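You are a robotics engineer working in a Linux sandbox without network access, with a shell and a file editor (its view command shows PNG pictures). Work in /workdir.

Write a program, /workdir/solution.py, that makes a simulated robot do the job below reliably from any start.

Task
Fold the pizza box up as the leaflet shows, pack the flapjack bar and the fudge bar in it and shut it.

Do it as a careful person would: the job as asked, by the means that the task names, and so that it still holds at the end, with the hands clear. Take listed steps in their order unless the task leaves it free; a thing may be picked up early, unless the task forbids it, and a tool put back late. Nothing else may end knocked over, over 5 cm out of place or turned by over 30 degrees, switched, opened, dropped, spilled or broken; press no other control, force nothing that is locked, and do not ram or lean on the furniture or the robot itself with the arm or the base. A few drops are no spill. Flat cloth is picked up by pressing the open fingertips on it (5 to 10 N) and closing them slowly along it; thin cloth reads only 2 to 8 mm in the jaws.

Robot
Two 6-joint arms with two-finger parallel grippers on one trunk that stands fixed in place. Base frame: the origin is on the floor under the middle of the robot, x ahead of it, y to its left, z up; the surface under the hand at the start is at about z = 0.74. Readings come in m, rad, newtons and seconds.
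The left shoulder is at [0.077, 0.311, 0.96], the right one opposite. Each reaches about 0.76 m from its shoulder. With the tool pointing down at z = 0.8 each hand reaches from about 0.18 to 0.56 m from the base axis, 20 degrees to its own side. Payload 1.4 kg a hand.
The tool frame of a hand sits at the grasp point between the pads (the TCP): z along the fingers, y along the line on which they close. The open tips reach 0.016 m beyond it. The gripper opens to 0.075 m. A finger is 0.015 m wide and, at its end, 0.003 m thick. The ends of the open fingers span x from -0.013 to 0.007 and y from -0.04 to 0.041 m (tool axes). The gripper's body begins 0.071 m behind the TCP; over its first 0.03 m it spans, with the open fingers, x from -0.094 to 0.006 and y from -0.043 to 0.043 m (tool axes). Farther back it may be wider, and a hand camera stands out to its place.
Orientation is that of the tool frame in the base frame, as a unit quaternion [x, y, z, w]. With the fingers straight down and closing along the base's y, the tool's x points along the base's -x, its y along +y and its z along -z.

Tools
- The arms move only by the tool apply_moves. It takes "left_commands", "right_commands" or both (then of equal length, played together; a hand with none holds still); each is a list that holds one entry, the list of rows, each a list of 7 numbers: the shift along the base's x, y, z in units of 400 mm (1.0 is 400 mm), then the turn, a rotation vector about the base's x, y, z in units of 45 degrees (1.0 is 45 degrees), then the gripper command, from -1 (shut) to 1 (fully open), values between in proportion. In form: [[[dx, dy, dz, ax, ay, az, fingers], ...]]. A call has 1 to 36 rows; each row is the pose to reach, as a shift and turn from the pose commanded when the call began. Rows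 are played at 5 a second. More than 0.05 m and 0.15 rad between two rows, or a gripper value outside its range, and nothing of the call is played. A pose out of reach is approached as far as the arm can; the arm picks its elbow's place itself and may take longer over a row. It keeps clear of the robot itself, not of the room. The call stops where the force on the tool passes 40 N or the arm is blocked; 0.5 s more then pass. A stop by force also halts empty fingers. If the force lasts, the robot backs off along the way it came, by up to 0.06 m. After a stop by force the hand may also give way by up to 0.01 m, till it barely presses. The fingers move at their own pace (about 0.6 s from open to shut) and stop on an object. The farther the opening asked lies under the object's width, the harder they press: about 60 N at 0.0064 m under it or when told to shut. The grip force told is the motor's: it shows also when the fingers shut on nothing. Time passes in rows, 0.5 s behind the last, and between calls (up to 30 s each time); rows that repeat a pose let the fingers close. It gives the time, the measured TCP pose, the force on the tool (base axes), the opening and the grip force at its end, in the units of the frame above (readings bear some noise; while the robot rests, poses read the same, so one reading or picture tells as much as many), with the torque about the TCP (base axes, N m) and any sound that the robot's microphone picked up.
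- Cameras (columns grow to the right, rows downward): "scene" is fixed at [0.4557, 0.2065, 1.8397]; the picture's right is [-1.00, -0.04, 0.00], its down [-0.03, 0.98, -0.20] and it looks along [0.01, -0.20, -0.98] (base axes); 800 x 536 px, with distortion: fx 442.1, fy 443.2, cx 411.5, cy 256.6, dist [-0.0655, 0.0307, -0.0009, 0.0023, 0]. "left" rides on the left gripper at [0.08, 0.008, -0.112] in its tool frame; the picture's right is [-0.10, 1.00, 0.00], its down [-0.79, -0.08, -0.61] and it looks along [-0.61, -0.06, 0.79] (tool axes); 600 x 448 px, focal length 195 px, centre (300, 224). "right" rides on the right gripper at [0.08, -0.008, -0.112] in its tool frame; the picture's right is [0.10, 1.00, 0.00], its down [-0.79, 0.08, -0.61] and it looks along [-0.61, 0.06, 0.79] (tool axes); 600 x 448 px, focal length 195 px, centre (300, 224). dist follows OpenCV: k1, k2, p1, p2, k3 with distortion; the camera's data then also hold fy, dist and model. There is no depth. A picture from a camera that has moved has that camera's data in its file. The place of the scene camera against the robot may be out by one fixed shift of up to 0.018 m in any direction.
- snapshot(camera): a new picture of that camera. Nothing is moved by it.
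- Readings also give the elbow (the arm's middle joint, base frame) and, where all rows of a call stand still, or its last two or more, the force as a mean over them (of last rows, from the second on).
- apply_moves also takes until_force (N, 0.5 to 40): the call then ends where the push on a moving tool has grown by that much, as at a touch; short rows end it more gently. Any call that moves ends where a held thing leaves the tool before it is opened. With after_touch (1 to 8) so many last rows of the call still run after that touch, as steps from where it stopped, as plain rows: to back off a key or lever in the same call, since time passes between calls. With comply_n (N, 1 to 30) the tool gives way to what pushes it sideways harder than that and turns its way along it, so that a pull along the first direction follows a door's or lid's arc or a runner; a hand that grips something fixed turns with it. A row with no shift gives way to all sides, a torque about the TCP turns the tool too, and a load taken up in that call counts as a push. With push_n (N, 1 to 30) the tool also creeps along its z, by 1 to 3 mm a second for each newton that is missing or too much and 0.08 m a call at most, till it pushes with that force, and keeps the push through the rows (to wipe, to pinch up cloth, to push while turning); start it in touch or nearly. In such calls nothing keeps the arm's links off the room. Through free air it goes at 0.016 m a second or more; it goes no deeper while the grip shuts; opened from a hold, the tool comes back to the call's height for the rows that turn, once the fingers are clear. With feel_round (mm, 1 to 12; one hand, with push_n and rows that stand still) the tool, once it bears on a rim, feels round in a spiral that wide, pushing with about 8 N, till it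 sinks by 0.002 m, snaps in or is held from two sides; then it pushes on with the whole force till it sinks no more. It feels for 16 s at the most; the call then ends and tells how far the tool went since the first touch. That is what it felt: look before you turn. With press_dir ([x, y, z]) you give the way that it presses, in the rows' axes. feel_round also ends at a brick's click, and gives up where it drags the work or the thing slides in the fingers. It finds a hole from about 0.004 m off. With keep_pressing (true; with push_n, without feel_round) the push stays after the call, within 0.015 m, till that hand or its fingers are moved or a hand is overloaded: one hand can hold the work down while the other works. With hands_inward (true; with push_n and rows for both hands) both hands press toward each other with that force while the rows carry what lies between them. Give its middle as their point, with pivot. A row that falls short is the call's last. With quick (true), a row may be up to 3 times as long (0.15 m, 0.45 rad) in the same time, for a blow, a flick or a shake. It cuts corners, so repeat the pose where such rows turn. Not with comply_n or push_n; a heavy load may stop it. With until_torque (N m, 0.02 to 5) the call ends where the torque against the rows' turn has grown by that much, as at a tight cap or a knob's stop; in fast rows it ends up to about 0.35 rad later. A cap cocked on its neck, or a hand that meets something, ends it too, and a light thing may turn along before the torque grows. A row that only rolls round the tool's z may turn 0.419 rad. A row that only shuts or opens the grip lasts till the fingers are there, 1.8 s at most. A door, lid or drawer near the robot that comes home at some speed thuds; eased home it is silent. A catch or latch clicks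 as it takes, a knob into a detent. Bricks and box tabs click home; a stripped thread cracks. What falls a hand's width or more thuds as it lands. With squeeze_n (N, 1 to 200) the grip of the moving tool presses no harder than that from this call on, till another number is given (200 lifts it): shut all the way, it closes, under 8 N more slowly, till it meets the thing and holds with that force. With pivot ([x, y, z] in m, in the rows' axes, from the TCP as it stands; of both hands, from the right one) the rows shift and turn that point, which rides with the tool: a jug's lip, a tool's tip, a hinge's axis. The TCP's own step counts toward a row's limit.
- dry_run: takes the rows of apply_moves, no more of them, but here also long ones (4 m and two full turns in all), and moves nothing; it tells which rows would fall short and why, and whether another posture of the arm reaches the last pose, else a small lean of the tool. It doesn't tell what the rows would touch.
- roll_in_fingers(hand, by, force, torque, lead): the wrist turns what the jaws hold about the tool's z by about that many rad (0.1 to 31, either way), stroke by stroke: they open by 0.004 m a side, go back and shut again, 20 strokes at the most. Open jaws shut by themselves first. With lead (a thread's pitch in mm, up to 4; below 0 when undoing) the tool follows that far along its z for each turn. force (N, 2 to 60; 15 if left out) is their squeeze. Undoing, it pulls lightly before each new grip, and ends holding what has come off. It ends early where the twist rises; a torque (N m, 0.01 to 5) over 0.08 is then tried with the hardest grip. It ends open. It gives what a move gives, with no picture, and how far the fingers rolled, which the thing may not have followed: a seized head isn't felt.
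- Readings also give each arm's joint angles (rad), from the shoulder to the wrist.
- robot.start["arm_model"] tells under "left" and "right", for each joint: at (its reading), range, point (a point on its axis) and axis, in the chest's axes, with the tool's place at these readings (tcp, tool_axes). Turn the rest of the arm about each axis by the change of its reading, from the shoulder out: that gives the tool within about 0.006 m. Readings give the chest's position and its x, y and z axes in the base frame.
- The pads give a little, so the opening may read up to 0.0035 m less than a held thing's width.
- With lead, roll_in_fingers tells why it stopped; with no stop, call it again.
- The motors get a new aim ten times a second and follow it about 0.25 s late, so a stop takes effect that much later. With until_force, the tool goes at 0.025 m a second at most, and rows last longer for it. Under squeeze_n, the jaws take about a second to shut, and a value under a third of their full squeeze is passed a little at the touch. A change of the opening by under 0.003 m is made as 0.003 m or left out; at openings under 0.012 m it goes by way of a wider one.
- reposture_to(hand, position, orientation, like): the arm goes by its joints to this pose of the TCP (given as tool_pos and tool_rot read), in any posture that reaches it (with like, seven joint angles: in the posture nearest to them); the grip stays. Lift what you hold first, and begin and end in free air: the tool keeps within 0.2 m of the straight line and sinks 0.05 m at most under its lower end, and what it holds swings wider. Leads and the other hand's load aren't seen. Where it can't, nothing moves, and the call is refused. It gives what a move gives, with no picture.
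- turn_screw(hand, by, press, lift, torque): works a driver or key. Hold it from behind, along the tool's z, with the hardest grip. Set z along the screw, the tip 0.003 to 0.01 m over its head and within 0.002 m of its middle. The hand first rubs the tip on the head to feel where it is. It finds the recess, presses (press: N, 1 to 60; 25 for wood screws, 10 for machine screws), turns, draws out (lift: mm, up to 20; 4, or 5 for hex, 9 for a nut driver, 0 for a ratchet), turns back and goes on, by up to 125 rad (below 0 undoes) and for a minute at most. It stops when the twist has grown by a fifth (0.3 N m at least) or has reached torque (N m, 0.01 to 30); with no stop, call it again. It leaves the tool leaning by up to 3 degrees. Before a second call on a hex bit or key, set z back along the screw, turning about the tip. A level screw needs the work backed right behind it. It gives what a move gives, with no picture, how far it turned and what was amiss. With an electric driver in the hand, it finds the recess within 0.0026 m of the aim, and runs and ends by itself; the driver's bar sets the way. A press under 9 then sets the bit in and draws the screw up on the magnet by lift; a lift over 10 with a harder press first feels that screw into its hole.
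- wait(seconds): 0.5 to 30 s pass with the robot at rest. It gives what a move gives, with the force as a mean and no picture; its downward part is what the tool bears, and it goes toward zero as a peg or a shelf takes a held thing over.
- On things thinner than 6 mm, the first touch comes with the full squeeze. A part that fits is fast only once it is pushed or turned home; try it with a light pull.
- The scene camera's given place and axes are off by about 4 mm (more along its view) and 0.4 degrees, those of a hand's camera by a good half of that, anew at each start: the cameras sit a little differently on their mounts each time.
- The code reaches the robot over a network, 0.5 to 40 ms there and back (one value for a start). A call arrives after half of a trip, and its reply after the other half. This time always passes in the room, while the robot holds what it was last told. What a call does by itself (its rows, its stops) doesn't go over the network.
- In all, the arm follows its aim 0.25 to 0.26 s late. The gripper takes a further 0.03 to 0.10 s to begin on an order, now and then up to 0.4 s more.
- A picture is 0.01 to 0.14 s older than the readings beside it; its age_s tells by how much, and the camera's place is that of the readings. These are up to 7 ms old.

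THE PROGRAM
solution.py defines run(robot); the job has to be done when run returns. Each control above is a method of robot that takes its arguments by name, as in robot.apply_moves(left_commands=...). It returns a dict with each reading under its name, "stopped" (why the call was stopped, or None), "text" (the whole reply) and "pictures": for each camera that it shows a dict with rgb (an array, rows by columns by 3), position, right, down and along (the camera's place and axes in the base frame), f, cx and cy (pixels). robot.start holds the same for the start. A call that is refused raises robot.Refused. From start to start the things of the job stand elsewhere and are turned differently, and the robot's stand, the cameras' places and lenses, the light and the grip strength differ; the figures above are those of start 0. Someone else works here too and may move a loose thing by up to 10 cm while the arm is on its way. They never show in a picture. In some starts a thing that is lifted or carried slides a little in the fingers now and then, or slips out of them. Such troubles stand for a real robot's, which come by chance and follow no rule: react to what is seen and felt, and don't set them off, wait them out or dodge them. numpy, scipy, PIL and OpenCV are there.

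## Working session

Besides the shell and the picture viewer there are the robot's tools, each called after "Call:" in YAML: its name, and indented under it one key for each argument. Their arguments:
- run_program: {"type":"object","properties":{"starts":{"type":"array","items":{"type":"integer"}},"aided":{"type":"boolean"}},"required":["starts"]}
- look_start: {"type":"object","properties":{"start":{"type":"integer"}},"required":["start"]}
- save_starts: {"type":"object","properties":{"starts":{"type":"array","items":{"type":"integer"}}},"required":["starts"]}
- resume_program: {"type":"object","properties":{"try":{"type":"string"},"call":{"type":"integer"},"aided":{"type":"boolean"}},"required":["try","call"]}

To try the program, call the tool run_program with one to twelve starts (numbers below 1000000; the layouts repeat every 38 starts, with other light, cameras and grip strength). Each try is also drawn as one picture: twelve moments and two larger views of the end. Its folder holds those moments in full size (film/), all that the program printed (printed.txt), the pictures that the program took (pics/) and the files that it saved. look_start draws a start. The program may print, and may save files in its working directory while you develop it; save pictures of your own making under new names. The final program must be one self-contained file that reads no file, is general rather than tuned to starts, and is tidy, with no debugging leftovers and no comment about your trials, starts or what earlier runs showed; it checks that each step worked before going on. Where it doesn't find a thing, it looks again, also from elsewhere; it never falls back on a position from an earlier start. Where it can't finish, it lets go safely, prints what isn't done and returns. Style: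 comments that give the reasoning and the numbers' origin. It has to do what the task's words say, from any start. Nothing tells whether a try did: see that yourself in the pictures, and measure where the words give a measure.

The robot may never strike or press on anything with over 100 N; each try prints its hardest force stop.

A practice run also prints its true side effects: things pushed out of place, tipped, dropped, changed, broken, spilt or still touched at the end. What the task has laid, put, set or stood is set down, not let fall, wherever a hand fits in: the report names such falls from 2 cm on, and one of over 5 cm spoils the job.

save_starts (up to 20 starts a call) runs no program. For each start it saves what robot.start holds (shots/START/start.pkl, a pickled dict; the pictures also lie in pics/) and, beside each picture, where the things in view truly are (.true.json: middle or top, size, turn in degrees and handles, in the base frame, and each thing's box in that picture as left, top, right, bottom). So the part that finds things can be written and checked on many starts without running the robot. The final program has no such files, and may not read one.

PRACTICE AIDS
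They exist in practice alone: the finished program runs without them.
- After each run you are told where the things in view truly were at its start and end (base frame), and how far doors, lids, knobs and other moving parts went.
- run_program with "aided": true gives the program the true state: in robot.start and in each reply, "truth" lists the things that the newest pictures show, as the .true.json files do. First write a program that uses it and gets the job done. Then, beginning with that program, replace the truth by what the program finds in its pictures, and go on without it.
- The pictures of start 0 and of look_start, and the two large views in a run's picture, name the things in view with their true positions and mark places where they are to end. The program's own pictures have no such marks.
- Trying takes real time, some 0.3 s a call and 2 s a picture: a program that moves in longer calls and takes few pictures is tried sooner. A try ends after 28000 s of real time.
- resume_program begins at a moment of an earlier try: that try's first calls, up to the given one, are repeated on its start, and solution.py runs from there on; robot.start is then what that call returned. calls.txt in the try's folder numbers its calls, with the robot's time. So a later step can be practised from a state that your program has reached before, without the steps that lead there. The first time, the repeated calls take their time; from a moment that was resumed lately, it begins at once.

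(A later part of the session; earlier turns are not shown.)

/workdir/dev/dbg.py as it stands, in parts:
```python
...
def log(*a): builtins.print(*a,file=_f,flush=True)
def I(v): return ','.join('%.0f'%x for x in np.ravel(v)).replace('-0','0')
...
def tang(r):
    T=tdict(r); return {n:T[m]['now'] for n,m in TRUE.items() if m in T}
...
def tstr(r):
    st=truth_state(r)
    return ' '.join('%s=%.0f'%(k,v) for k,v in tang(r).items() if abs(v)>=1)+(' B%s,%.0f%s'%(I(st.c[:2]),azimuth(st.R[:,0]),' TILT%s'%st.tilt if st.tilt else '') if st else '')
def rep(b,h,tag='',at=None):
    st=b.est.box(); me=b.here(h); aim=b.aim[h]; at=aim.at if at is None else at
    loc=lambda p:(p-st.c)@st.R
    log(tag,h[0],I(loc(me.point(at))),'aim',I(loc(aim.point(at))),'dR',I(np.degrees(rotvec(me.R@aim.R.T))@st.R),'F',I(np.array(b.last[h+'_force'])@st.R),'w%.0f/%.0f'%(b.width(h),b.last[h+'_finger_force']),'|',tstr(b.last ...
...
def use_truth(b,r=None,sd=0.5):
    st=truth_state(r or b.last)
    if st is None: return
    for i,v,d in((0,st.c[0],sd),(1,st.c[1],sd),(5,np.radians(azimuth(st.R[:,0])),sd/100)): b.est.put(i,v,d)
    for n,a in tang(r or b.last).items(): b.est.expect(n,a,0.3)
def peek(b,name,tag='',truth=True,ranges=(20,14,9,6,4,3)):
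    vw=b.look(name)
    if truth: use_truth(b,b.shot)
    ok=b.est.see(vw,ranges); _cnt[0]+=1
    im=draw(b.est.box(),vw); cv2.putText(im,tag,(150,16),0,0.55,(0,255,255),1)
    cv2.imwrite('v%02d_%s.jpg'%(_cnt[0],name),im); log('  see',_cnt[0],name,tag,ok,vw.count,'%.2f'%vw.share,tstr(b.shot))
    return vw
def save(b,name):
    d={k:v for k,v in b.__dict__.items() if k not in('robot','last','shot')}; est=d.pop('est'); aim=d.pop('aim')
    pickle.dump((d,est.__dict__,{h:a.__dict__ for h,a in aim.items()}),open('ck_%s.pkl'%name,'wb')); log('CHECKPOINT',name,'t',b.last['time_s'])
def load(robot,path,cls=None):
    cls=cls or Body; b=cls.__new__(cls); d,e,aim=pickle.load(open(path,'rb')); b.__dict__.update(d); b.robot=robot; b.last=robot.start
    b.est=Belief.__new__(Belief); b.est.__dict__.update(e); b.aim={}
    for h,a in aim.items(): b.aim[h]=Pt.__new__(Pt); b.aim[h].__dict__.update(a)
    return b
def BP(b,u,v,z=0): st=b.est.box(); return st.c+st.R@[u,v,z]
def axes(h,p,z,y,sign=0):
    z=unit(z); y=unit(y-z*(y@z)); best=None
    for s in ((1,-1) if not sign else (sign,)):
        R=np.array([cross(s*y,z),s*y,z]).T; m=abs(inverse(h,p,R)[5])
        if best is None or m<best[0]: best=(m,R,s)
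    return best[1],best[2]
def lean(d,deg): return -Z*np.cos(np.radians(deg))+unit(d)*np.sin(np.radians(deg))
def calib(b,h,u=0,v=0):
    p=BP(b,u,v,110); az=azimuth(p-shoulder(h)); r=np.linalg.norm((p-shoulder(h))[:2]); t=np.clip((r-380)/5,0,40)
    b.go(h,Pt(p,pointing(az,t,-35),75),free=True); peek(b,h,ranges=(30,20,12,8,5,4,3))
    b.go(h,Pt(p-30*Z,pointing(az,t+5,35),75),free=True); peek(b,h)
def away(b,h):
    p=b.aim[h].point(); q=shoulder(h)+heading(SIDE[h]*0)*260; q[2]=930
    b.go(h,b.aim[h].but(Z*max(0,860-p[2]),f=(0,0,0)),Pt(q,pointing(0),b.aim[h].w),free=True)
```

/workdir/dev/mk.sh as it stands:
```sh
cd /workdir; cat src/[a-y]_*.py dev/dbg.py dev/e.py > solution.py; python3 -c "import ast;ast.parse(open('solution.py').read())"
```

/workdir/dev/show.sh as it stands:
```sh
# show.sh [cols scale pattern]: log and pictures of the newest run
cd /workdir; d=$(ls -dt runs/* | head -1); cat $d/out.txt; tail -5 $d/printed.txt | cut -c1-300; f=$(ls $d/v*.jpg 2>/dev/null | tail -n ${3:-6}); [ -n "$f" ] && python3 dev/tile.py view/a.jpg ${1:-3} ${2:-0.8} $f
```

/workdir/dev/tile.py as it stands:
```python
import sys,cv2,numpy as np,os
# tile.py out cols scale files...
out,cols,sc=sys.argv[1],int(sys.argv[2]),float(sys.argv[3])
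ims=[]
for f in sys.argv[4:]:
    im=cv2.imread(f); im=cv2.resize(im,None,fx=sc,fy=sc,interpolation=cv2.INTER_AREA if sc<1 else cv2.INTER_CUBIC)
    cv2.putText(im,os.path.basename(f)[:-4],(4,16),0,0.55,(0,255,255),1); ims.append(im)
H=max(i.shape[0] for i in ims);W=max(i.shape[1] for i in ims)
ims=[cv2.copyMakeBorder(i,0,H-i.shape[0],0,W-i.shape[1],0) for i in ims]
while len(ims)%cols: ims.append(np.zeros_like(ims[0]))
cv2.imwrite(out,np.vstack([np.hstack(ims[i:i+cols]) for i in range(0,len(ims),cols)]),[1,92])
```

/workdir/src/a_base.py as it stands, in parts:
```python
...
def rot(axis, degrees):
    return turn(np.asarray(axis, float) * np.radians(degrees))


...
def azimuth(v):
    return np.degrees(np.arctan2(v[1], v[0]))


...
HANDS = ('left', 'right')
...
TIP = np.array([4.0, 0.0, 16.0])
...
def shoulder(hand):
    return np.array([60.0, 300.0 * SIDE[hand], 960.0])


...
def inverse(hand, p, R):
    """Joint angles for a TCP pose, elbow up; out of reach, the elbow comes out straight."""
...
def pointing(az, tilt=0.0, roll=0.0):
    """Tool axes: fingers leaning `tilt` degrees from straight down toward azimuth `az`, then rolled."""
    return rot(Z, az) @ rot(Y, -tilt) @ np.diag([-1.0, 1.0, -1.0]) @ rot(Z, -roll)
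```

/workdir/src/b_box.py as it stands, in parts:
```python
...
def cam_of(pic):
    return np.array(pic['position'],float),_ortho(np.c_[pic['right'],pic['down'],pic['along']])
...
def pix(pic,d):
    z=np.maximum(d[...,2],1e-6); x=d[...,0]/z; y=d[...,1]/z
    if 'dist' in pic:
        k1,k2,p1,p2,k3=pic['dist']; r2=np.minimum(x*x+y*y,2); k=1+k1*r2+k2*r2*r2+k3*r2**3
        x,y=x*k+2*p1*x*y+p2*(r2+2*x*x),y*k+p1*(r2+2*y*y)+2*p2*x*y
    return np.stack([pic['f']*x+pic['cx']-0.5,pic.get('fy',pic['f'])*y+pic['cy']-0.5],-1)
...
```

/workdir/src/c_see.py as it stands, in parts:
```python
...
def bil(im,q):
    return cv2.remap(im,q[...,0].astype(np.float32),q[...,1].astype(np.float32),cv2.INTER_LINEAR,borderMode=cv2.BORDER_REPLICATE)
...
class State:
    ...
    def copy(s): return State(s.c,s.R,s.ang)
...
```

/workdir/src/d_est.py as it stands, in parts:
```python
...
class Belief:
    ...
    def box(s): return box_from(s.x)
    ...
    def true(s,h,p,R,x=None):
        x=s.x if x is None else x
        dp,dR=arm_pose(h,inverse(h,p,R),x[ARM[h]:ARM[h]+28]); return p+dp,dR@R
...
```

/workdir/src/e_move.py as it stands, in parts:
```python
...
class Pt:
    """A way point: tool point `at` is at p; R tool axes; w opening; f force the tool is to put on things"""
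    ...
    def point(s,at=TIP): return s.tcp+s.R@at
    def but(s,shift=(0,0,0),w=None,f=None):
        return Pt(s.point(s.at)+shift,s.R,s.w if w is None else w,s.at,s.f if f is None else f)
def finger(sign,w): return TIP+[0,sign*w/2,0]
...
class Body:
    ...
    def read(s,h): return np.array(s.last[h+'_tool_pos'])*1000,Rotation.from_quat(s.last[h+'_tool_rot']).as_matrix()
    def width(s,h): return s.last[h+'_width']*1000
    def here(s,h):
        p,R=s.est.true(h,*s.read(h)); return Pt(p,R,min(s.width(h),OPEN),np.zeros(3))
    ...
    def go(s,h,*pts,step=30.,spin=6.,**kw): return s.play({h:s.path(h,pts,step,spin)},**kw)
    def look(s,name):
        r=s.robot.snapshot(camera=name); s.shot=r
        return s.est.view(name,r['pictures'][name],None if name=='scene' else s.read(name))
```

Call:
run_program:
  starts: [2]
  aided: true

```text
start 2: the program ran to its end; ended at 92 s after 73 calls; force stops 0; side effects: stall box is still touched; picture: runs/018_start2/film.png
truly, at the start (base frame, m): pizza box middle [0.393, -0.017, 0.741], turned 131.0 degrees; flapjack bar middle [0.594, 0.215, 0.748], turned -124.0 degrees; pizza box inside top [0.392, -0.018, 0.743], turned 131.0 degrees; fudge bar middle [0.683, 0.07, 0.748], turned 73.0 degrees; pizza box back wall middle [0.304, -0.095, 0.741], turned to -0.0 degrees (shut 90.0, open 0.0); pizza box left back ear middle [0.379, -0.179, 0.741], turned to 0.0 degrees (shut 90.0, open 0.0); pizza box lid middle [0.219, -0.169, 0.741], turned to 0.0 degrees (shut 90.0, open 0.0); pizza box right back ear middle [0.23, -0.009, 0.741], turned to 0.0 degrees (shut 90.0, open 0.0); pizza box left lid wing middle [0.284, -0.249, 0.741], turned to 0.0 degrees (shut 90.0, open 0.0); pizza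 box right lid wing middle [0.149, -0.094, 0.741], turned to 0.0 degrees (shut 90.0, open 0.0); pizza box left side middle [0.467, -0.102, 0.741], turned to -0.0 degrees (shut 90.0, open 0.0); pizza box right side middle [0.318, 0.068, 0.741], turned to -0.0 degrees (shut 90.0, open 0.0); pizza box lid flap middle [0.138, -0.241, 0.741], turned to 0.0 degrees (shut 90.0, open 0.0); pizza box front wall middle [0.482, 0.061, 0.741], turned to -0.0 degrees (shut 90.0, open 0.0); pizza box left front ear middle [0.556, -0.024, 0.741], turned to -0.0 degrees (shut 90.0, open 0.0); pizza box right front ear middle [0.407, 0.146, 0.741], turned to -0.0 degrees (shut 90.0, open 0.0)
truly, at the end (base frame, m): pizza box middle [0.401, -0.026, 0.741], turned 131.0 degrees; flapjack bar middle [0.594, 0.215, 0.748], turned -124.0 degrees; pizza box inside top [0.4, -0.027, 0.743], turned 131.0 degrees; fudge bar middle [0.683, 0.07, 0.748], turned 73.0 degrees; pizza box back wall middle [0.312, -0.103, 0.741], turned to 0.0 degrees (shut 90.0, open 0.0); pizza box left side middle [0.476, -0.111, 0.742], turned to 0.0 degrees (shut 90.0, open 0.0); pizza box right side middle [0.327, 0.06, 0.742], turned to 0.4 degrees (shut 90.0, open 0.0); pizza box left back ear middle [0.387, -0.188, 0.742], turned to 0.0 degrees (shut 90.0, open 0.0); pizza box front wall middle [0.491, 0.052, 0.742], turned to 0.0 degrees (shut 90.0, open 0.0); pizza box right front ear middle [0.416, 0.137, 0.742], turned to 0.0 degrees (shut 90.0, open 0.0); pizza box right back ear middle [0.239, -0.017, 0.742], turned to 0.0 degrees (shut 90.0, open 0.0); pizza box left front ear middle [0.564, -0.034, 0.742], turned to 0.0 degrees (shut 90.0, open 0.0); pizza box wall top middle [0.514, 0.071,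 0.742], turned to 0.0 degrees (shut 90.0, open 0.0); pizza box inner wall middle [0.536, 0.09, 0.742], turned to 0.0 degrees (shut 90.0, open 0.0); pizza box lid middle [0.227, -0.177, 0.741], turned to -0.0 degrees (shut 90.0, open 0.0); pizza box right lid wing middle [0.157, -0.102, 0.741], turned to -0.0 degrees (shut 90.0, open 0.0)
truly, parts that move: pizza box back wall turns from 90 (shut) to 0 (open) degrees: -0 at the start, -0 to -0 on the way, 0 at the end; pizza box left back ear turns from 90 (shut) to 0 (open) degrees: 0 at the start, 0 to 0 on the way, 0 at the end; pizza box lid turns from 90 (shut) to 0 (open) degrees: 0 at the start, 0 to 0 on the way, -0 at the end; pizza box right back ear turns from 90 (shut) to 0 (open) degrees: 0 at the start, 0 to 0 on the way, 0 at the end; pizza box left lid wing turns from 90 (shut) to 0 (open) degrees: 0 at the start, 0 to 0 on the way, 0 at the end; pizza box right lid wing turns from 90 (shut) to 0 (open) degrees: 0 at the start, 0 to 0 on the way, -0 at the end; pizza box left side turns from 90 (shut) to 0 (open) degrees: -0 at the start, -0 to -0 on the way, 0 at the end; pizza box right side turns from 90 (shut) to 0 (open) degrees: -0 at the start, -0 to 7.7 on the way, 0.4 at the end
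```

```bash
cd /workdir; sh dev/show.sh 3 0.8 6
```

```text
  see 1 right  True 267 0.88  B393,-17,41
  see 2 right  True 262 0.90  B393,-17,41
  see 3 left  True 237 0.59  B393,-17,41
  see 4 left  True 292 0.81  B393,-17,41
  see 5 left  True 265 0.75  B393,-17,41
 l 0,-7,39 aim 0,-8,40 dR 1,0,0 F 1,3,-1 w75/0 |  B401,-26,41
  see 6 right  True 190 1.00  B401,-26,41
 r -27,-21,0 aim -20,-20,3 dR 0,1,0 F -1,-2,27 w75/0 |  B401,-26,41
CHECKPOINT a t 30.0
12
  see 7 left  True 90 0.70  B401,-26,41
0 0 7 -1,72,-8=0.0 2,49,2=3.3 3,48,5=5.8 1,33,18=0.5 2,27,20=0.5 2,27,20=0.5 -3,67,15=0.5  B401,-26,41
20 0 7 -1,77,-10=0.5 3,49,2=0.6 5,34,16=0.6 5,28,22=0.6 6,27,25=0.6 6,27,25=0.6 1,66,17=0.6  B401,-26,41
20 75 7 1,74,-9=0.6 4,49,1=1.6 4,49,5=4.6 4,49,7=7.7 3,36,20=0.4 3,35,20=0.4 0,66,15=0.4  B401,-26,41
   !!  ["left hand out of reach, approached as far as the arm can: row 1 (row 1: the arm would meet the robot's body; short by 0.005 m and 0.0 rad)"]
35 0 7 -1,64,21=0.4 6,25,40=0.4 7,16,53=0.4 7,14,58=0.4 6,16,60=0.4 6,16,60=0.4 0,52,51=0.4  B401,-26,41
10 0 12 -1,67,18=0.4 5,-1,49=0.4 7,-8,60=0.4 6,-9,63=0.4 6,-8,65=0.4 6,-8,66=0.4 1,54,47=0.4  B401,-26,41
20 0 4 -4,73,15=0.4 2,37,28=0.4 4,26,43=0.4 4,24,47=0.4 4,25,49=0.4 4,25,49=0.4 1,57,45=0.4  B401,-26,41
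```

```bash
cd /workdir; cat > dev/e.py <<'E'
def run(robot):
    b=Body(robot); use_truth(b)
    st=b.est.box(); U,V=st.R[:,0],st.R[:,1]
    calib(b,'right',-20,-20); away(b,'right'); calib(b,'left',20,30)
    R,_=axes('left',BP(b,0,50),lean(-V,30),U); H=lambda v,z,f=0:Pt(BP(b,0,v,z),R,75,TIP,(0,0,-f))
    b.go('left',H(50,30),free=True); peek(b,'left'); b.go('left',H(50,8),H(50,2.6,20),step=6); use_truth(b); rep(b,'left')
    h='right'; name='side-'; out=-V; sg=1; R0=pointing(azimuth(U),10)
    def P(v,z,a,w,f=0,wa=None): return Pt(BP(b,-10,sg*v,z),rot(U,sg*a)@R0,w,finger(sg,wa or w),(0,0,-f))
    def g(*a,n=1,**k): b.go(h,*[P(*a)]*n,step=60,spin=8,**k); return '%d:%.1f/%.0f=%.1f'%(a[2],b.width(h),b.last[h+'_finger_force'],tang(b.last)[name])
    b.go(h,P(-72,120,2,75),P(-72,25,2,75),free=True); peek(b,h); F=24
    for k in range(3):
        log(g(-71,8,3,75,free=True),g(-71,2.6,3,75,F),g(-71,2.6,3,10,F,68,n=4,squeeze_n=12),g(-71,2.6,-24,10,F,b.width(h)),g(-71,2.6,-24,75,F/2,b.width(h),squeeze_n=200),g(-71,25,0,75))
        if tang(b.last)[name]>6: break
    R=pointing(azimuth(U),15)
    def A(phi,N=0,dr=0):
        c,s=np.cos(np.radians(phi)),np.sin(np.radians(phi)); e=out*c+Z*s; n=Z*c-out*s
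        if phi<=90: p=e*(53+dr)-Z*min(15,53*s-1)+out*4
        else: p=e*40-n*4
        return Pt(BP(b,-10,-86.6,1.3)+p,R,0,TIP,-out*N)
    def g(*pts,**k): b.go(h,*pts,step=8,**k); return '%s=%.1f'%(I((b.here(h).point()-BP(b,0,-86.6))@st.R),tang(b.last)[name])
    def wait(t): b.last=robot.wait(seconds=t); return 'wait%d=%.1f'%(t,tang(b.last)[name])
    use_truth(b); a0=tang(b.last)[name]
    b.go(h,A(a0,0,12).but(Z*40),free=True); log(g(A(a0,0,12)),g(A(a0,4)),*[g(A(a,n)) for a,n in((20,4),(35,3),(50,2),(70,1),(90,1))]); save(b,'a'); log(b.calls)
    for top in (120,140,160,180,180):
        log(top,g(*[A(a) for a in range(100,top+1,10)]),g(A(top).but(f=(0,0,-8))) if top==180 else '',wait(1),g(*[A(a) for a in range(top,50,-10)]),wait(1),tstr(b.last))
    log(g(*[A(a) for a in range(100,181,10)]),g(A(180).but(f=(0,0,-20))),wait(20)); peek(b,h); peek(b,'left'); log(g(*[A(a) for a in range(top,50,-10)]),wait(1),wait(30)); peek(b,h); peek(b,'left')
    save(b,'b')
E
sh dev/mk.sh
```

```text
(no output)
```

Call:
run_program:
  starts: [2]
  aided: true

```text
start 2: the program ran to its end; ended at 156 s after 66 calls; force stops 0; side effects: stall box is still touched; picture: runs/019_start2/film.png
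truly, at the start (base frame, m): pizza box middle [0.393, -0.017, 0.741], turned 131.0 degrees; flapjack bar middle [0.594, 0.215, 0.748], turned -124.0 degrees; pizza box inside top [0.392, -0.018, 0.743], turned 131.0 degrees; fudge bar middle [0.683, 0.07, 0.748], turned 73.0 degrees; pizza box back wall middle [0.304, -0.095, 0.741], turned to -0.0 degrees (shut 90.0, open 0.0); pizza box left back ear middle [0.379, -0.179, 0.741], turned to 0.0 degrees (shut 90.0, open 0.0); pizza box lid middle [0.219, -0.169, 0.741], turned to 0.0 degrees (shut 90.0, open 0.0); pizza box right back ear middle [0.23, -0.009, 0.741], turned to 0.0 degrees (shut 90.0, open 0.0); pizza box left lid wing middle [0.284, -0.249, 0.741], turned to 0.0 degrees (shut 90.0, open 0.0); pizza box right lid wing middle [0.149, -0.094, 0.741], turned to 0.0 degrees (shut 90.0, open 0.0); pizza box left side middle [0.467, -0.102, 0.741], turned to -0.0 degrees (shut 90.0, open 0.0); pizza box right side middle [0.318, 0.068, 0.741], turned to -0.0 degrees (shut 90.0, open 0.0); pizza box lid flap middle [0.138, -0.241, 0.741], turned to 0.0 degrees (shut 90.0, open 0.0); pizza box front wall middle [0.482, 0.061, 0.741], turned to -0.0 degrees (shut 90.0, open 0.0); pizza box left front ear middle [0.556, -0.024, 0.741], turned to -0.0 degrees (shut 90.0, open 0.0); pizza box right front ear middle [0.407, 0.146, 0.741], turned to -0.0 degrees (shut 90.0, open 0.0)
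truly, at the end (base frame, m): pizza box middle [0.396, -0.02, 0.741], turned 132.0 degrees; flapjack bar middle [0.594, 0.215, 0.748], turned -124.0 degrees; pizza box inside top [0.395, -0.021, 0.743], turned 132.0 degrees; fudge bar middle [0.683, 0.07, 0.748], turned 73.0 degrees; pizza box left side middle [0.471, -0.104, 0.745], turned to 8.5 degrees (shut 90.0, open 0.0); pizza box right side middle [0.321, 0.065, 0.742], turned to 0.0 degrees (shut 90.0, open 0.0); pizza box left back ear middle [0.383, -0.182, 0.745], turned to -0.0 degrees (shut 90.0, open 0.0); pizza box right back ear middle [0.233, -0.013, 0.742], turned to 0.0 degrees (shut 90.0, open 0.0); pizza box right front ear middle [0.409, 0.143, 0.742], turned to 0.0 degrees (shut 90.0, open 0.0); pizza box back wall middle [0.308, -0.098, 0.741], turned to 0.0 degrees (shut 90.0, open 0.0); pizza box left front ear middle [0.559, -0.026, 0.745], turned to -0.0 degrees (shut 90.0, open 0.0); pizza box front wall middle [0.484, 0.059, 0.742], turned to 0.0 degrees (shut 90.0, open 0.0); pizza box wall top middle [0.507, 0.079, 0.742], turned to -0.0 degrees (shut 90.0, open 0.0); pizza box inner wall middle [0.529, 0.098, 0.742], turned to -0.0 degrees (shut 90.0, open 0.0); pizza box left lid wing middle [0.289, -0.252, 0.742], turned to 0.0 degrees (shut 90.0, open 0.0); pizza box right lid wing middle [0.152, -0.099, 0.742], turned to 0.0 degrees (shut 90.0, open 0.0)
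truly, parts that move: pizza box back wall turns from 90 (shut) to 0 (open) degrees: -0 at the start, -0 to -0 on the way, 0 at the end; pizza box left back ear turns from 90 (shut) to 0 (open) degrees: 0 at the start, 0 to 0 on the way, -0 at the end; pizza box lid turns from 90 (shut) to 0 (open) degrees: 0 at the start, 0 to 0 on the way, -0 at the end; pizza box right back ear turns from 90 (shut) to 0 (open) degrees: 0 at the start, 0 to 0 on the way, 0 at the end; pizza box left lid wing turns from 90 (shut) to 0 (open) degrees: 0 at the start, 0 to 0 on the way, 0 at the end; pizza box right lid wing turns from 90 (shut) to 0 (open) degrees: 0 at the start, 0 to 0 on the way, 0 at the end; pizza box left side turns from 90 (shut) to 0 (open) degrees: -0 at the start, -0 to 25.6 on the way, 8.5 at the end; pizza box right side turns from 90 (shut) to 0 (open) degrees: -0 at the start, -0 to -0 on the way, 0 at the end
```

```bash
cd /workdir; sh dev/show.sh 2 0.9 4
```

```text
  see 1 right  True 267 0.88  B393,-17,41
  see 2 right  True 262 0.90  B393,-17,41
  see 3 left  True 242 0.60  B393,-17,41
  see 4 left  True 278 0.77  B393,-17,41
  see 5 left  True 308 0.79  B393,-17,41
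 l -3,57,-1 aim 0,50,3 dR 1,0,0 F 0,5,27 w75/0 |  B393,-17,41
  see 6 right  True 166 0.76  B393,-17,41
   !!  ['the left forearm leant on something, up to 7 N']
   !!  ['the left forearm leant on something, up to 7 N']
   !!  ['the right forearm leant on something, up to 5 N']
3:75.1/0=0.0 3:74.5/0=0.0 3:69.6/9=0.0 -24:31.9/0=0.1 -24:74.2/0=0.1 0:75.1/0=0.1
3:75.1/0=0.1 3:74.5/0=0.1 3:68.4/16=0.1 -24:44.4/0=7.7 -24:73.9/0=7.7 0:74.5/0=7.7
-9,-70,5=7.7 -10,-54,0=6.7 -10,-53,1=7.5 -10,-52,9=15.7 -10,-49,18=25.6 -8,-19,33=8.5 -10,0,37=8.5
CHECKPOINT a t 47.9
28
120 -10,19,36=8.5  wait1=8.5 -12,-29,31=8.5 wait1=8.5 side-=8 B394,-18,41
140 -8,29,30=8.5  wait1=8.5 -11,-29,31=8.5 wait1=8.5 side-=8 B394,-18,41
160 -9,36,20=8.5  wait1=8.5 -11,-29,31=8.5 wait1=8.5 side-=8 B394,-18,41
180 -8,41,7=8.5 -12,40,1=8.5 wait1=8.5 -13,-29,30=8.5 wait1=8.5 side-=8 B395,-18,42
180 -9,42,7=8.5 -14,42,1=8.5 wait1=8.5 -12,-29,30=8.5 wait1=8.5 side-=8 B395,-19,42
-9,41,7=8.5 -15,40,1=8.5 wait20=8.5
  see 7 right  True 118 0.92 side-=8 B395,-19,42
  see 8 left  True 231 0.72 side-=8 B395,-19,42
-12,-29,30=8.5 wait1=8.5 wait30=8.5
  see 9 right  True 112 0.77 side-=8 B396,-20,41
  see 10 left  True 247 0.71 side-=8 B396,-20,41
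CHECKPOINT b t 155.5
```

```bash
cd /workdir; cat > dev/e.py <<'E'
def run(robot):
    b=Body(robot); use_truth(b)
    calib(b,'right',-20,-20); away(b,'right'); calib(b,'left',20,30)
    b.go('left',Pt((300,130,900),pointing(-70,35),75),free=True)
    out=[]
    for k,(az,w) in enumerate(((20,0),(20,75),(110,0),(110,75),(-65,40))):
        b.go('right',Pt((355,-20,790),pointing(az),w),free=True); b.go('right',b.aim['right'],b.aim['right'])
        vw=b.look('left'); vs=b.look('scene'); out.append((vw.pic,vw.p,vw.R,b.est.true('right',*b.read('right')),w,inverse('right',*b.read('right')),vs.pic,vs.p,vs.R))
        cv2.imwrite('v1%d.jpg'%k,vw.pic['rgb'][::-1,::-1,::-1])
    pickle.dump(out,open('hand.pkl','wb'))
    # how near may the hands come?
    for name,Rl,Rr in(('vert',pointing(-40),pointing(40)),('side',pointing(0),pointing(0))):
        b.go('left',Pt((330,160,800),Rl,0),free=True); b.go('right',Pt((330,-100,800),Rr,0),free=True)
        r=robot.dry_run(left_commands=[[[0,-d/400,0,0,0,0,-1] for d in range(20,261,10)]]); log(name,r['text'][-600:])
E
sh dev/mk.sh
```

```text
(no output)
```

Call:
run_program:
  starts: [2]
  aided: true

```text
start 2: the program ran to its end; ended at 50 s after 36 calls; force stops 0; side effects: none; picture: runs/020_start2/film.png
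truly, at the start (base frame, m): pizza box middle [0.393, -0.017, 0.741], turned 131.0 degrees; flapjack bar middle [0.594, 0.215, 0.748], turned -124.0 degrees; pizza box inside top [0.392, -0.018, 0.743], turned 131.0 degrees; fudge bar middle [0.683, 0.07, 0.748], turned 73.0 degrees; pizza box back wall middle [0.304, -0.095, 0.741], turned to -0.0 degrees (shut 90.0, open 0.0); pizza box left back ear middle [0.379, -0.179, 0.741], turned to 0.0 degrees (shut 90.0, open 0.0); pizza box lid middle [0.219, -0.169, 0.741], turned to 0.0 degrees (shut 90.0, open 0.0); pizza box right back ear middle [0.23, -0.009, 0.741], turned to 0.0 degrees (shut 90.0, open 0.0); pizza box left lid wing middle [0.284, -0.249, 0.741], turned to 0.0 degrees (shut 90.0, open 0.0); pizza box right lid wing middle [0.149, -0.094, 0.741], turned to 0.0 degrees (shut 90.0, open 0.0); pizza box left side middle [0.467, -0.102, 0.741], turned to -0.0 degrees (shut 90.0, open 0.0); pizza box right side middle [0.318, 0.068, 0.741], turned to -0.0 degrees (shut 90.0, open 0.0); pizza box lid flap middle [0.138, -0.241, 0.741], turned to 0.0 degrees (shut 90.0, open 0.0); pizza box front wall middle [0.482, 0.061, 0.741], turned to -0.0 degrees (shut 90.0, open 0.0); pizza box left front ear middle [0.556, -0.024, 0.741], turned to -0.0 degrees (shut 90.0, open 0.0); pizza box right front ear middle [0.407, 0.146, 0.741], turned to -0.0 degrees (shut 90.0, open 0.0)
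truly, at the end (base frame, m): pizza box middle [0.393, -0.017, 0.741], turned 131.0 degrees; flapjack bar middle [0.594, 0.215, 0.748], turned -124.0 degrees; pizza box inside top [0.392, -0.018, 0.743], turned 131.0 degrees; fudge bar middle [0.683, 0.07, 0.748], turned 73.0 degrees; pizza box back wall middle [0.304, -0.095, 0.741], turned to -0.0 degrees (shut 90.0, open 0.0); pizza box right front ear middle [0.407, 0.146, 0.741], turned to -0.0 degrees (shut 90.0, open 0.0); pizza box right side middle [0.318, 0.068, 0.741], turned to -0.0 degrees (shut 90.0, open 0.0); pizza box left back ear middle [0.379, -0.179, 0.741], turned to 0.0 degrees (shut 90.0, open 0.0); pizza box lid middle [0.219, -0.169, 0.741], turned to 0.0 degrees (shut 90.0, open 0.0); pizza box right back ear middle [0.23, -0.009, 0.741], turned to 0.0 degrees (shut 90.0, open 0.0); pizza box left side middle [0.467, -0.102, 0.741], turned to -0.0 degrees (shut 90.0, open 0.0); pizza box left lid wing middle [0.284, -0.249, 0.741], turned to 0.0 degrees (shut 90.0, open 0.0); pizza box front wall middle [0.482, 0.061, 0.741], turned to -0.0 degrees (shut 90.0, open 0.0); pizza box right lid wing middle [0.149, -0.094, 0.741], turned to 0.0 degrees (shut 90.0, open 0.0); pizza box wall top middle [0.504, 0.081, 0.741], turned to -0.0 degrees (shut 90.0, open 0.0); pizza box inner wall middle [0.526, 0.1, 0.741], turned to -0.0 degrees (shut 90.0, open 0.0)
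truly, parts that move: pizza box back wall turns from 90 (shut) to 0 (open) degrees: -0 at the start, -0 to -0 on the way, -0 at the end; pizza box left back ear turns from 90 (shut) to 0 (open) degrees: 0 at the start, 0 to 0 on the way, 0 at the end; pizza box lid turns from 90 (shut) to 0 (open) degrees: 0 at the start, 0 to 0 on the way, 0 at the end; pizza box right back ear turns from 90 (shut) to 0 (open) degrees: 0 at the start, 0 to 0 on the way, 0 at the end; pizza box left lid wing turns from 90 (shut) to 0 (open) degrees: 0 at the start, 0 to 0 on the way, 0 at the end; pizza box right lid wing turns from 90 (shut) to 0 (open) degrees: 0 at the start, 0 to 0 on the way, 0 at the end; pizza box left side turns from 90 (shut) to 0 (open) degrees: -0 at the start, -0 to -0 on the way, -0 at the end; pizza box right side turns from 90 (shut) to 0 (open) degrees: -0 at the start, -0 to -0 on the way, -0 at the end
```

```bash
cd /workdir; sh dev/show.sh 3 1 5
```

```text
  see 1 right  True 267 0.88  B393,-17,41
  see 2 right  True 263 0.90  B393,-17,41
  see 3 left  True 239 0.59  B393,-17,41
  see 4 left  True 285 0.80  B393,-17,41
vert left hand would fall short: row 5, 6, 7, 8, 9, 10, 11, 12, 13, 14, 15, 16, 17, 18, 19, 20, 21, 22, 23, 24, 25 (row 5: the arm would meet the other arm; short by 0.005 m and 0.0 rad; no clear posture reaches the last pose from here)
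side left hand would fall short: row 13, 14, 15, 16, 17, 18, 19, 20, 21, 22, 23, 24, 25 (row 13: the arm would meet the other arm; short by 0.01 m and 0.0 rad; no clear posture reaches the last pose from here)
```

View /workdir/view/a.jpg

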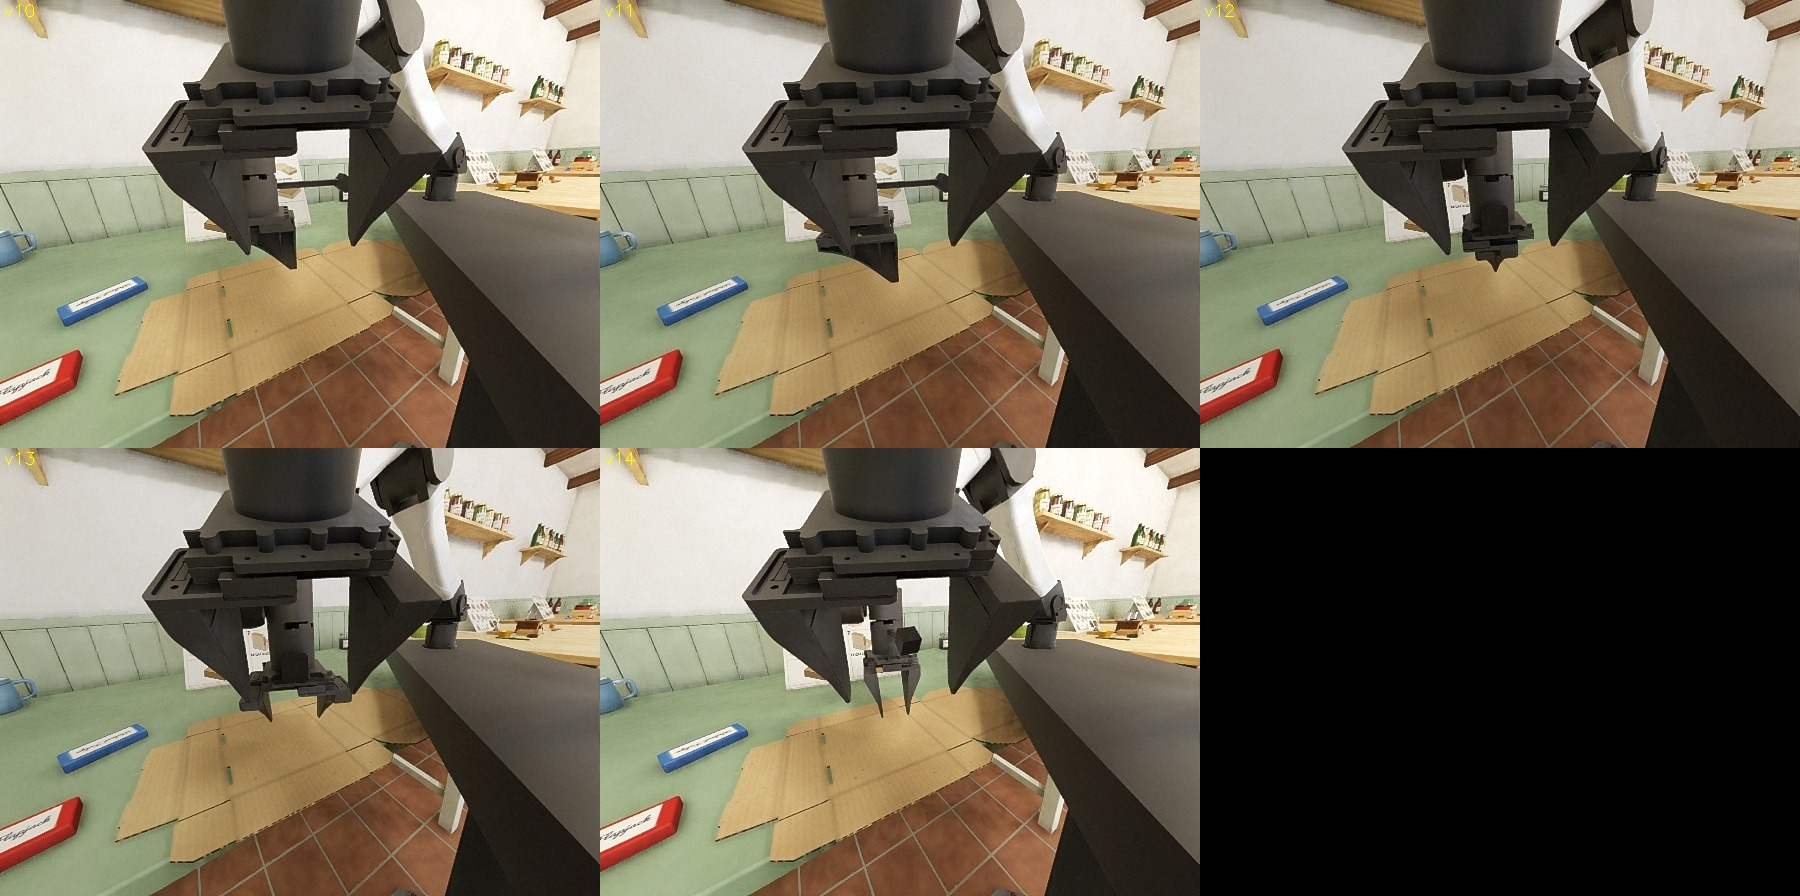

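```bash
cd /workdir; cat > dev/t6.py <<'E'
import pickle,glob
exec(''.join(open(f).read() for f in sorted(glob.glob('src/[a-d]_*.py'))))
D=pickle.load(open('runs/020_start2/hand.pkl','rb')); ims=[]
for k,ax,off in((0,0,None),(1,0,None),(4,1,0),(3,1,-50)):
    pic,p,R,(tp,tR),w,q=D[k][:6]
    if off is None: off=np.sign((p-tp)@tR[:,1])*(w/2+3)
    a,z=np.meshgrid(np.arange(-130,130,0.6),np.arange(-260,40,0.6))
    P=tp+a[...,None]*tR[:,ax]+z[...,None]*tR[:,2]+off*tR[:,1-ax]
    im=bil(pic['rgb'][...,::-1].copy(),pix(pic,(P-p)@R)); im=(255*(im/255.)**0.55).astype(np.uint8)
    for g in range(-120,121,20): cv2.line(im,(int((g+130)/0.6),0),(int((g+130)/0.6),500),(0,255,255) if g==0 else (255,120,0),1) if g%40==0 else 0; cv2.putText(im,str(g),(int((g+130)/0.6)-12,495),0,0.35,(0,0,255)) if g%40==0 else 0
    for g in range(-240,41,40): cv2.line(im,(0,int((g+260)/0.6)),(440,int((g+260)/0.6)),(255,120,0),1); cv2.putText(im,str(g),(0,int((g+260)/0.6)-2),0,0.35,(0,0,255))
    ims.append(im)
cv2.imwrite('view/a.jpg',np.hstack(ims))
E
python3 dev/t6.py
```

```text
(no output)
```

View /workdir/view/a.jpg

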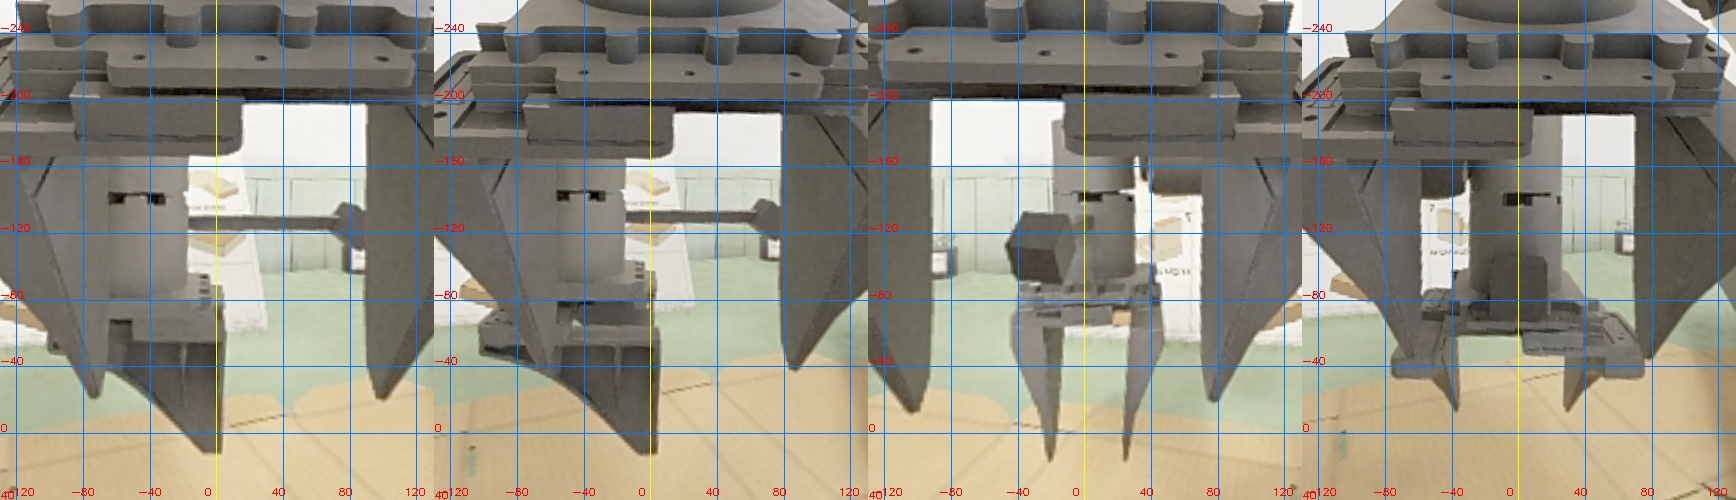

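```bash
cd /workdir; cat dev/top.py; cat > dev/t7.py <<'E'
import pickle,glob,json,sys
exec(''.join(open(f).read() for f in sorted(glob.glob('src/[a-d]_*.py'))))
ims=[]
for k in range(38):
    if k==7: continue
    s=pickle.load(open(f'shots/{k}/start.pkl','rb')); pic=s['pictures']['scene']; p,R=cam_of(pic); p=p*1000
    sc=5.; x,y=np.meshgrid(np.arange(1000,-50,-sc),np.arange(500,-800,-sc),indexing='ij')
    im=bil(pic['rgb'][...,::-1].copy(),pix(pic,(np.stack([x,y,0*x+740],-1)-p)@R))
    q=lambda a:(int((500-a[1])/sc),int((1000-a[0])/sc))
    for h in HANDS: cv2.circle(im,q(shoulder(h)),int(460/sc),(0,255,255),1)
    cv2.putText(im,str(k),(2,14),0,0.5,(0,0,255),2); ims.append(im)
while len(ims)%8: ims.append(ims[0]*0)
cv2.imwrite('view/a.jpg',np.vstack([np.hstack(ims[i:i+8]) for i in range(0,len(ims),8)]))
E
python3 dev/t7.py
```

```text
import sys; sys.path.insert(0,'dev')
from tmpl import *
res=0.004
Y,X=np.meshgrid(np.arange(0.5,-0.7,-res),np.arange(0.95,-0.1,-res))
ims=[]
for s in sorted(os.listdir('shots'),key=int)[:36]:
    pic=pickle.load(open(f'shots/{s}/start.pkl','rb'))['pictures']['scene']
    q=proj(pic,np.stack([X,Y,0*X+0.741],-1)).astype(np.float32)
    im=cv2.remap(pic['rgb'],q[...,0],q[...,1],cv2.INTER_LINEAR)[...,::-1].copy()
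    px=lambda x,y:(int((0.5-y)/res),int((0.95-x)/res))
    for y in (0.3,-0.3):
        cv2.circle(im,px(0.06,y),int(0.5/res),(255,255,0),1); cv2.circle(im,px(0.06,y),3,(255,255,0),-1)
    cv2.drawMarker(im,px(0.3,0),(0,0,255),0,8)
    cv2.putText(im,s,(5,20),0,0.7,(0,0,255),2); ims.append(im)
cv2.imwrite('view/a.jpg',np.vstack([np.hstack(ims[i:i+6]) for i in range(0,36,6)]))
```

View /workdir/view/a.jpg

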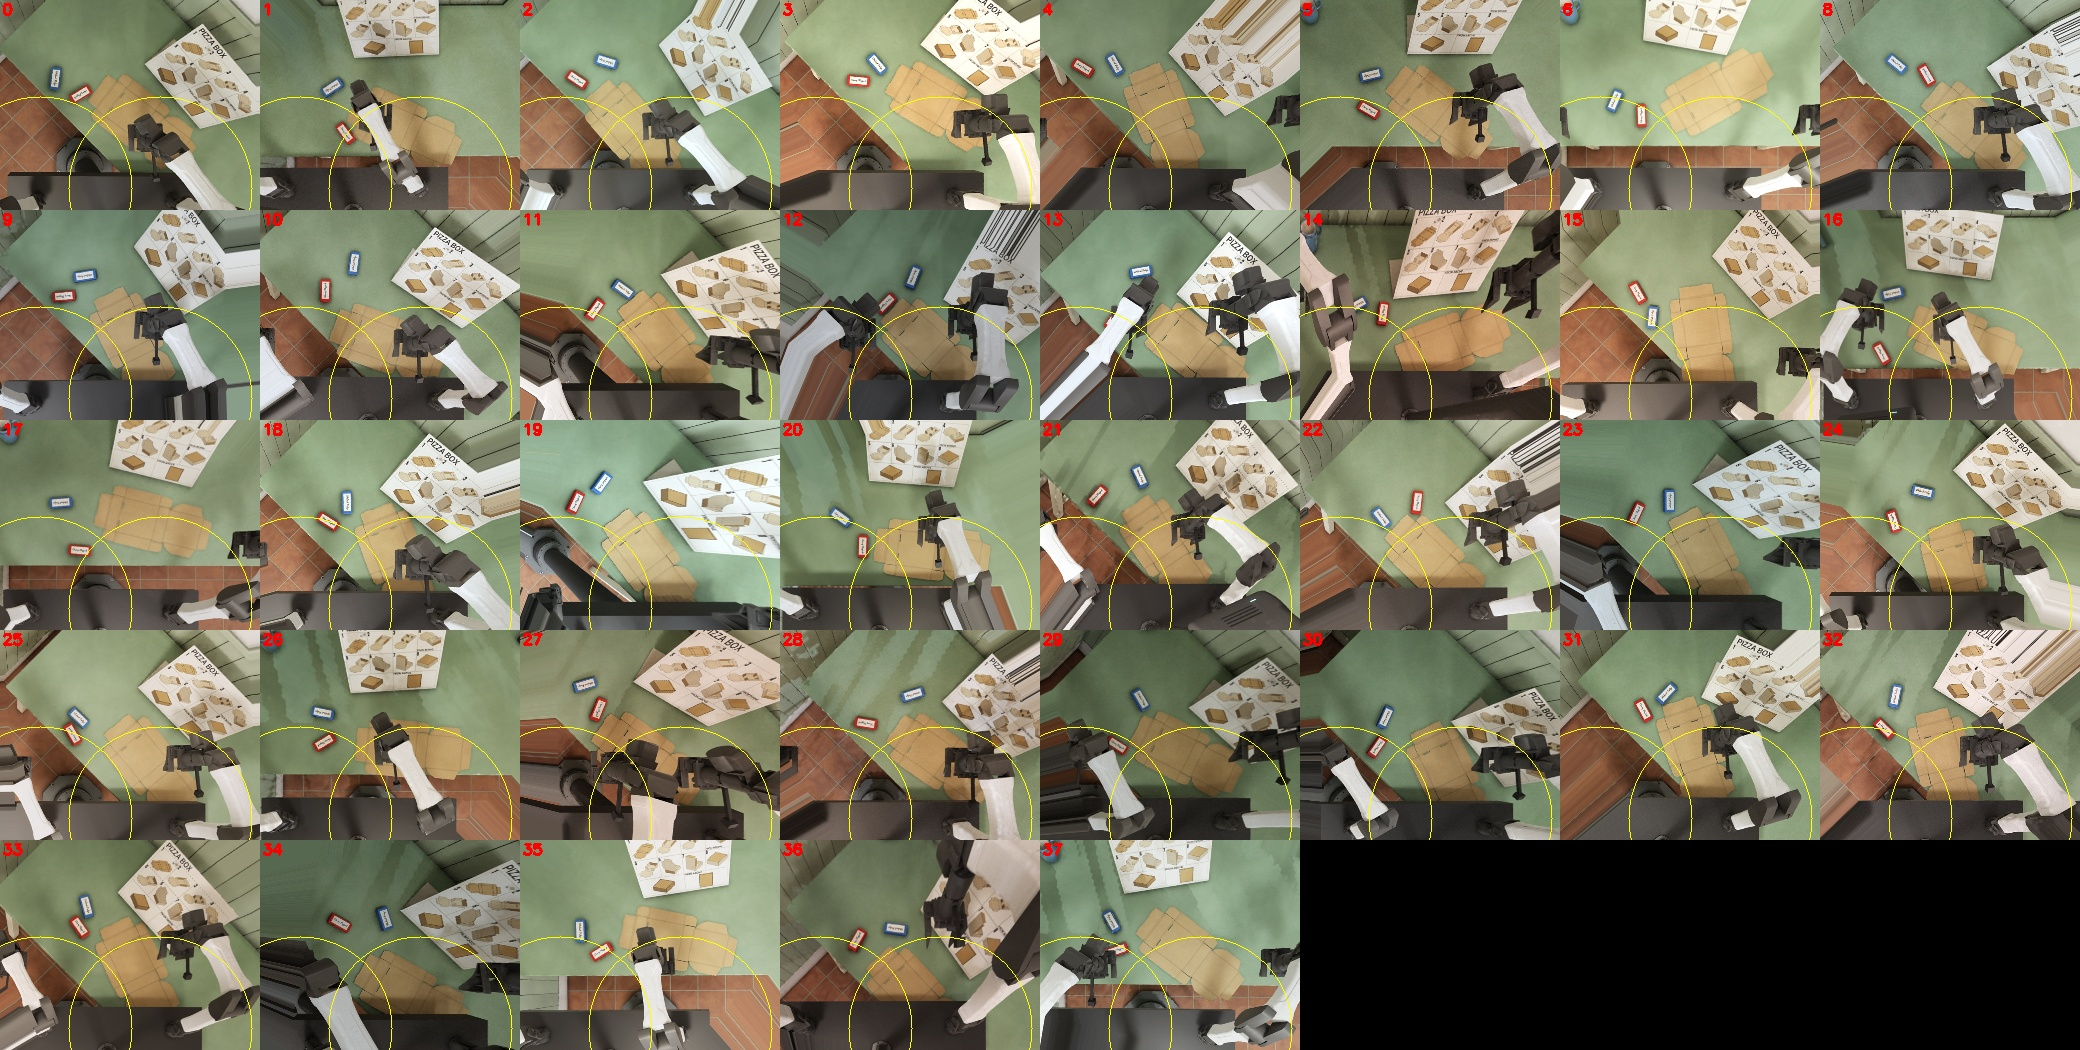

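```bash
cd /workdir; cat > dev/e.py <<'E'
def run(robot):
    b=load(robot,'/workdir/runs/019_start2/ck_a.pkl'); use_truth(b)
    st=b.est.box(); U,V=st.R[:,0],st.R[:,1]
    h='right'; name='side-'; out=-V; sg=1; R0=pointing(azimuth(U),10)
    def P(v,z,a,w,f=0,wa=None): return Pt(BP(b,-70,sg*v,z),rot(U,sg*a)@R0,w,finger(sg,wa or w),(0,0,-f))
    def g(*a,n=1,**k): b.go(h,*[P(*a)]*n,step=60,spin=6,**k); return '%d:%.1f/%.0f=%.1f'%(a[2],b.width(h),b.last[h+'_finger_force'],tang(b.last)[name])
    b.go(h,P(-72,60,2,75),P(-72,25,2,75),free=True); F=24
    for k in range(3):
        log(g(-74,8,1,75,free=True),g(-74,2.6,1,75,F),g(-74,2.6,1,10,F,68,n=4,squeeze_n=12),g(-74,2.6,-30,10,F,b.width(h)),g(-74,2.6,-30,75,F/2,b.width(h),squeeze_n=200),g(-74,15,0,75))
        if tang(b.last)[name]>22: break
    R=pointing(azimuth(U),10); b.go(h,P(-74,70,0,75))
    def A(phi,N=0,dr=0,side=1):
        c,s=np.cos(np.radians(phi)),np.sin(np.radians(phi)); e=out*c+Z*s; n=Z*c-out*s
        if phi<=90 and side>0: p=e*(53+dr)-Z*15+out*4
        else: p=e*40-n*4*side
        return Pt(BP(b,-70,-86.6,1.3)+p,R,0,TIP,-out*N)
    def g(*pts,**k): b.go(h,*pts,step=8,**k); return '%s=%.1f'%(I((b.here(h).point()-BP(b,0,-86.6))@st.R),tang(b.last)[name])
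    def wait(t): b.last=robot.wait(seconds=t); return 'wait%d=%.1f'%(t,tang(b.last)[name])
    use_truth(b); a0=tang(b.last)[name]
    b.go(h,A(a0,0,14).but(Z*50),free=True); log(g(A(a0,0,14)),g(A(a0,5)),*[g(A(a,n)) for a,n in((a0+10,5),(a0+20,5),(55,4),(70,3),(90,2))]); save(b,'a'); log(b.calls)
    if tang(b.last)[name]<60: return
    for top,t in((100,1),(100,30),(120,1),(140,1),(160,1),(180,1),(180,20)):
        log(top,g(*[A(a) for a in range(90,top+1,10)]),g(A(top).but(f=(0,0,-10))) if top==180 else '',wait(t),g(*[A(a) for a in range(top,40,-10)]),wait(1),tstr(b.last))
    log(wait(30)); peek(b,h); peek(b,'left')
    b.go(h,A(50).but(Z*50),A(130).but(Z*40),A(130,side=-1),step=10)
    for low in(70,50,30,10):
        log(low,g(*[A(a,side=-1) for a in range(110,low-1,-10)]),g(*[A(a,side=-1) for a in range(low,121,10)]),wait(1))
    save(b,'b')
E
sh dev/mk.sh
```

```text
(no output)
```

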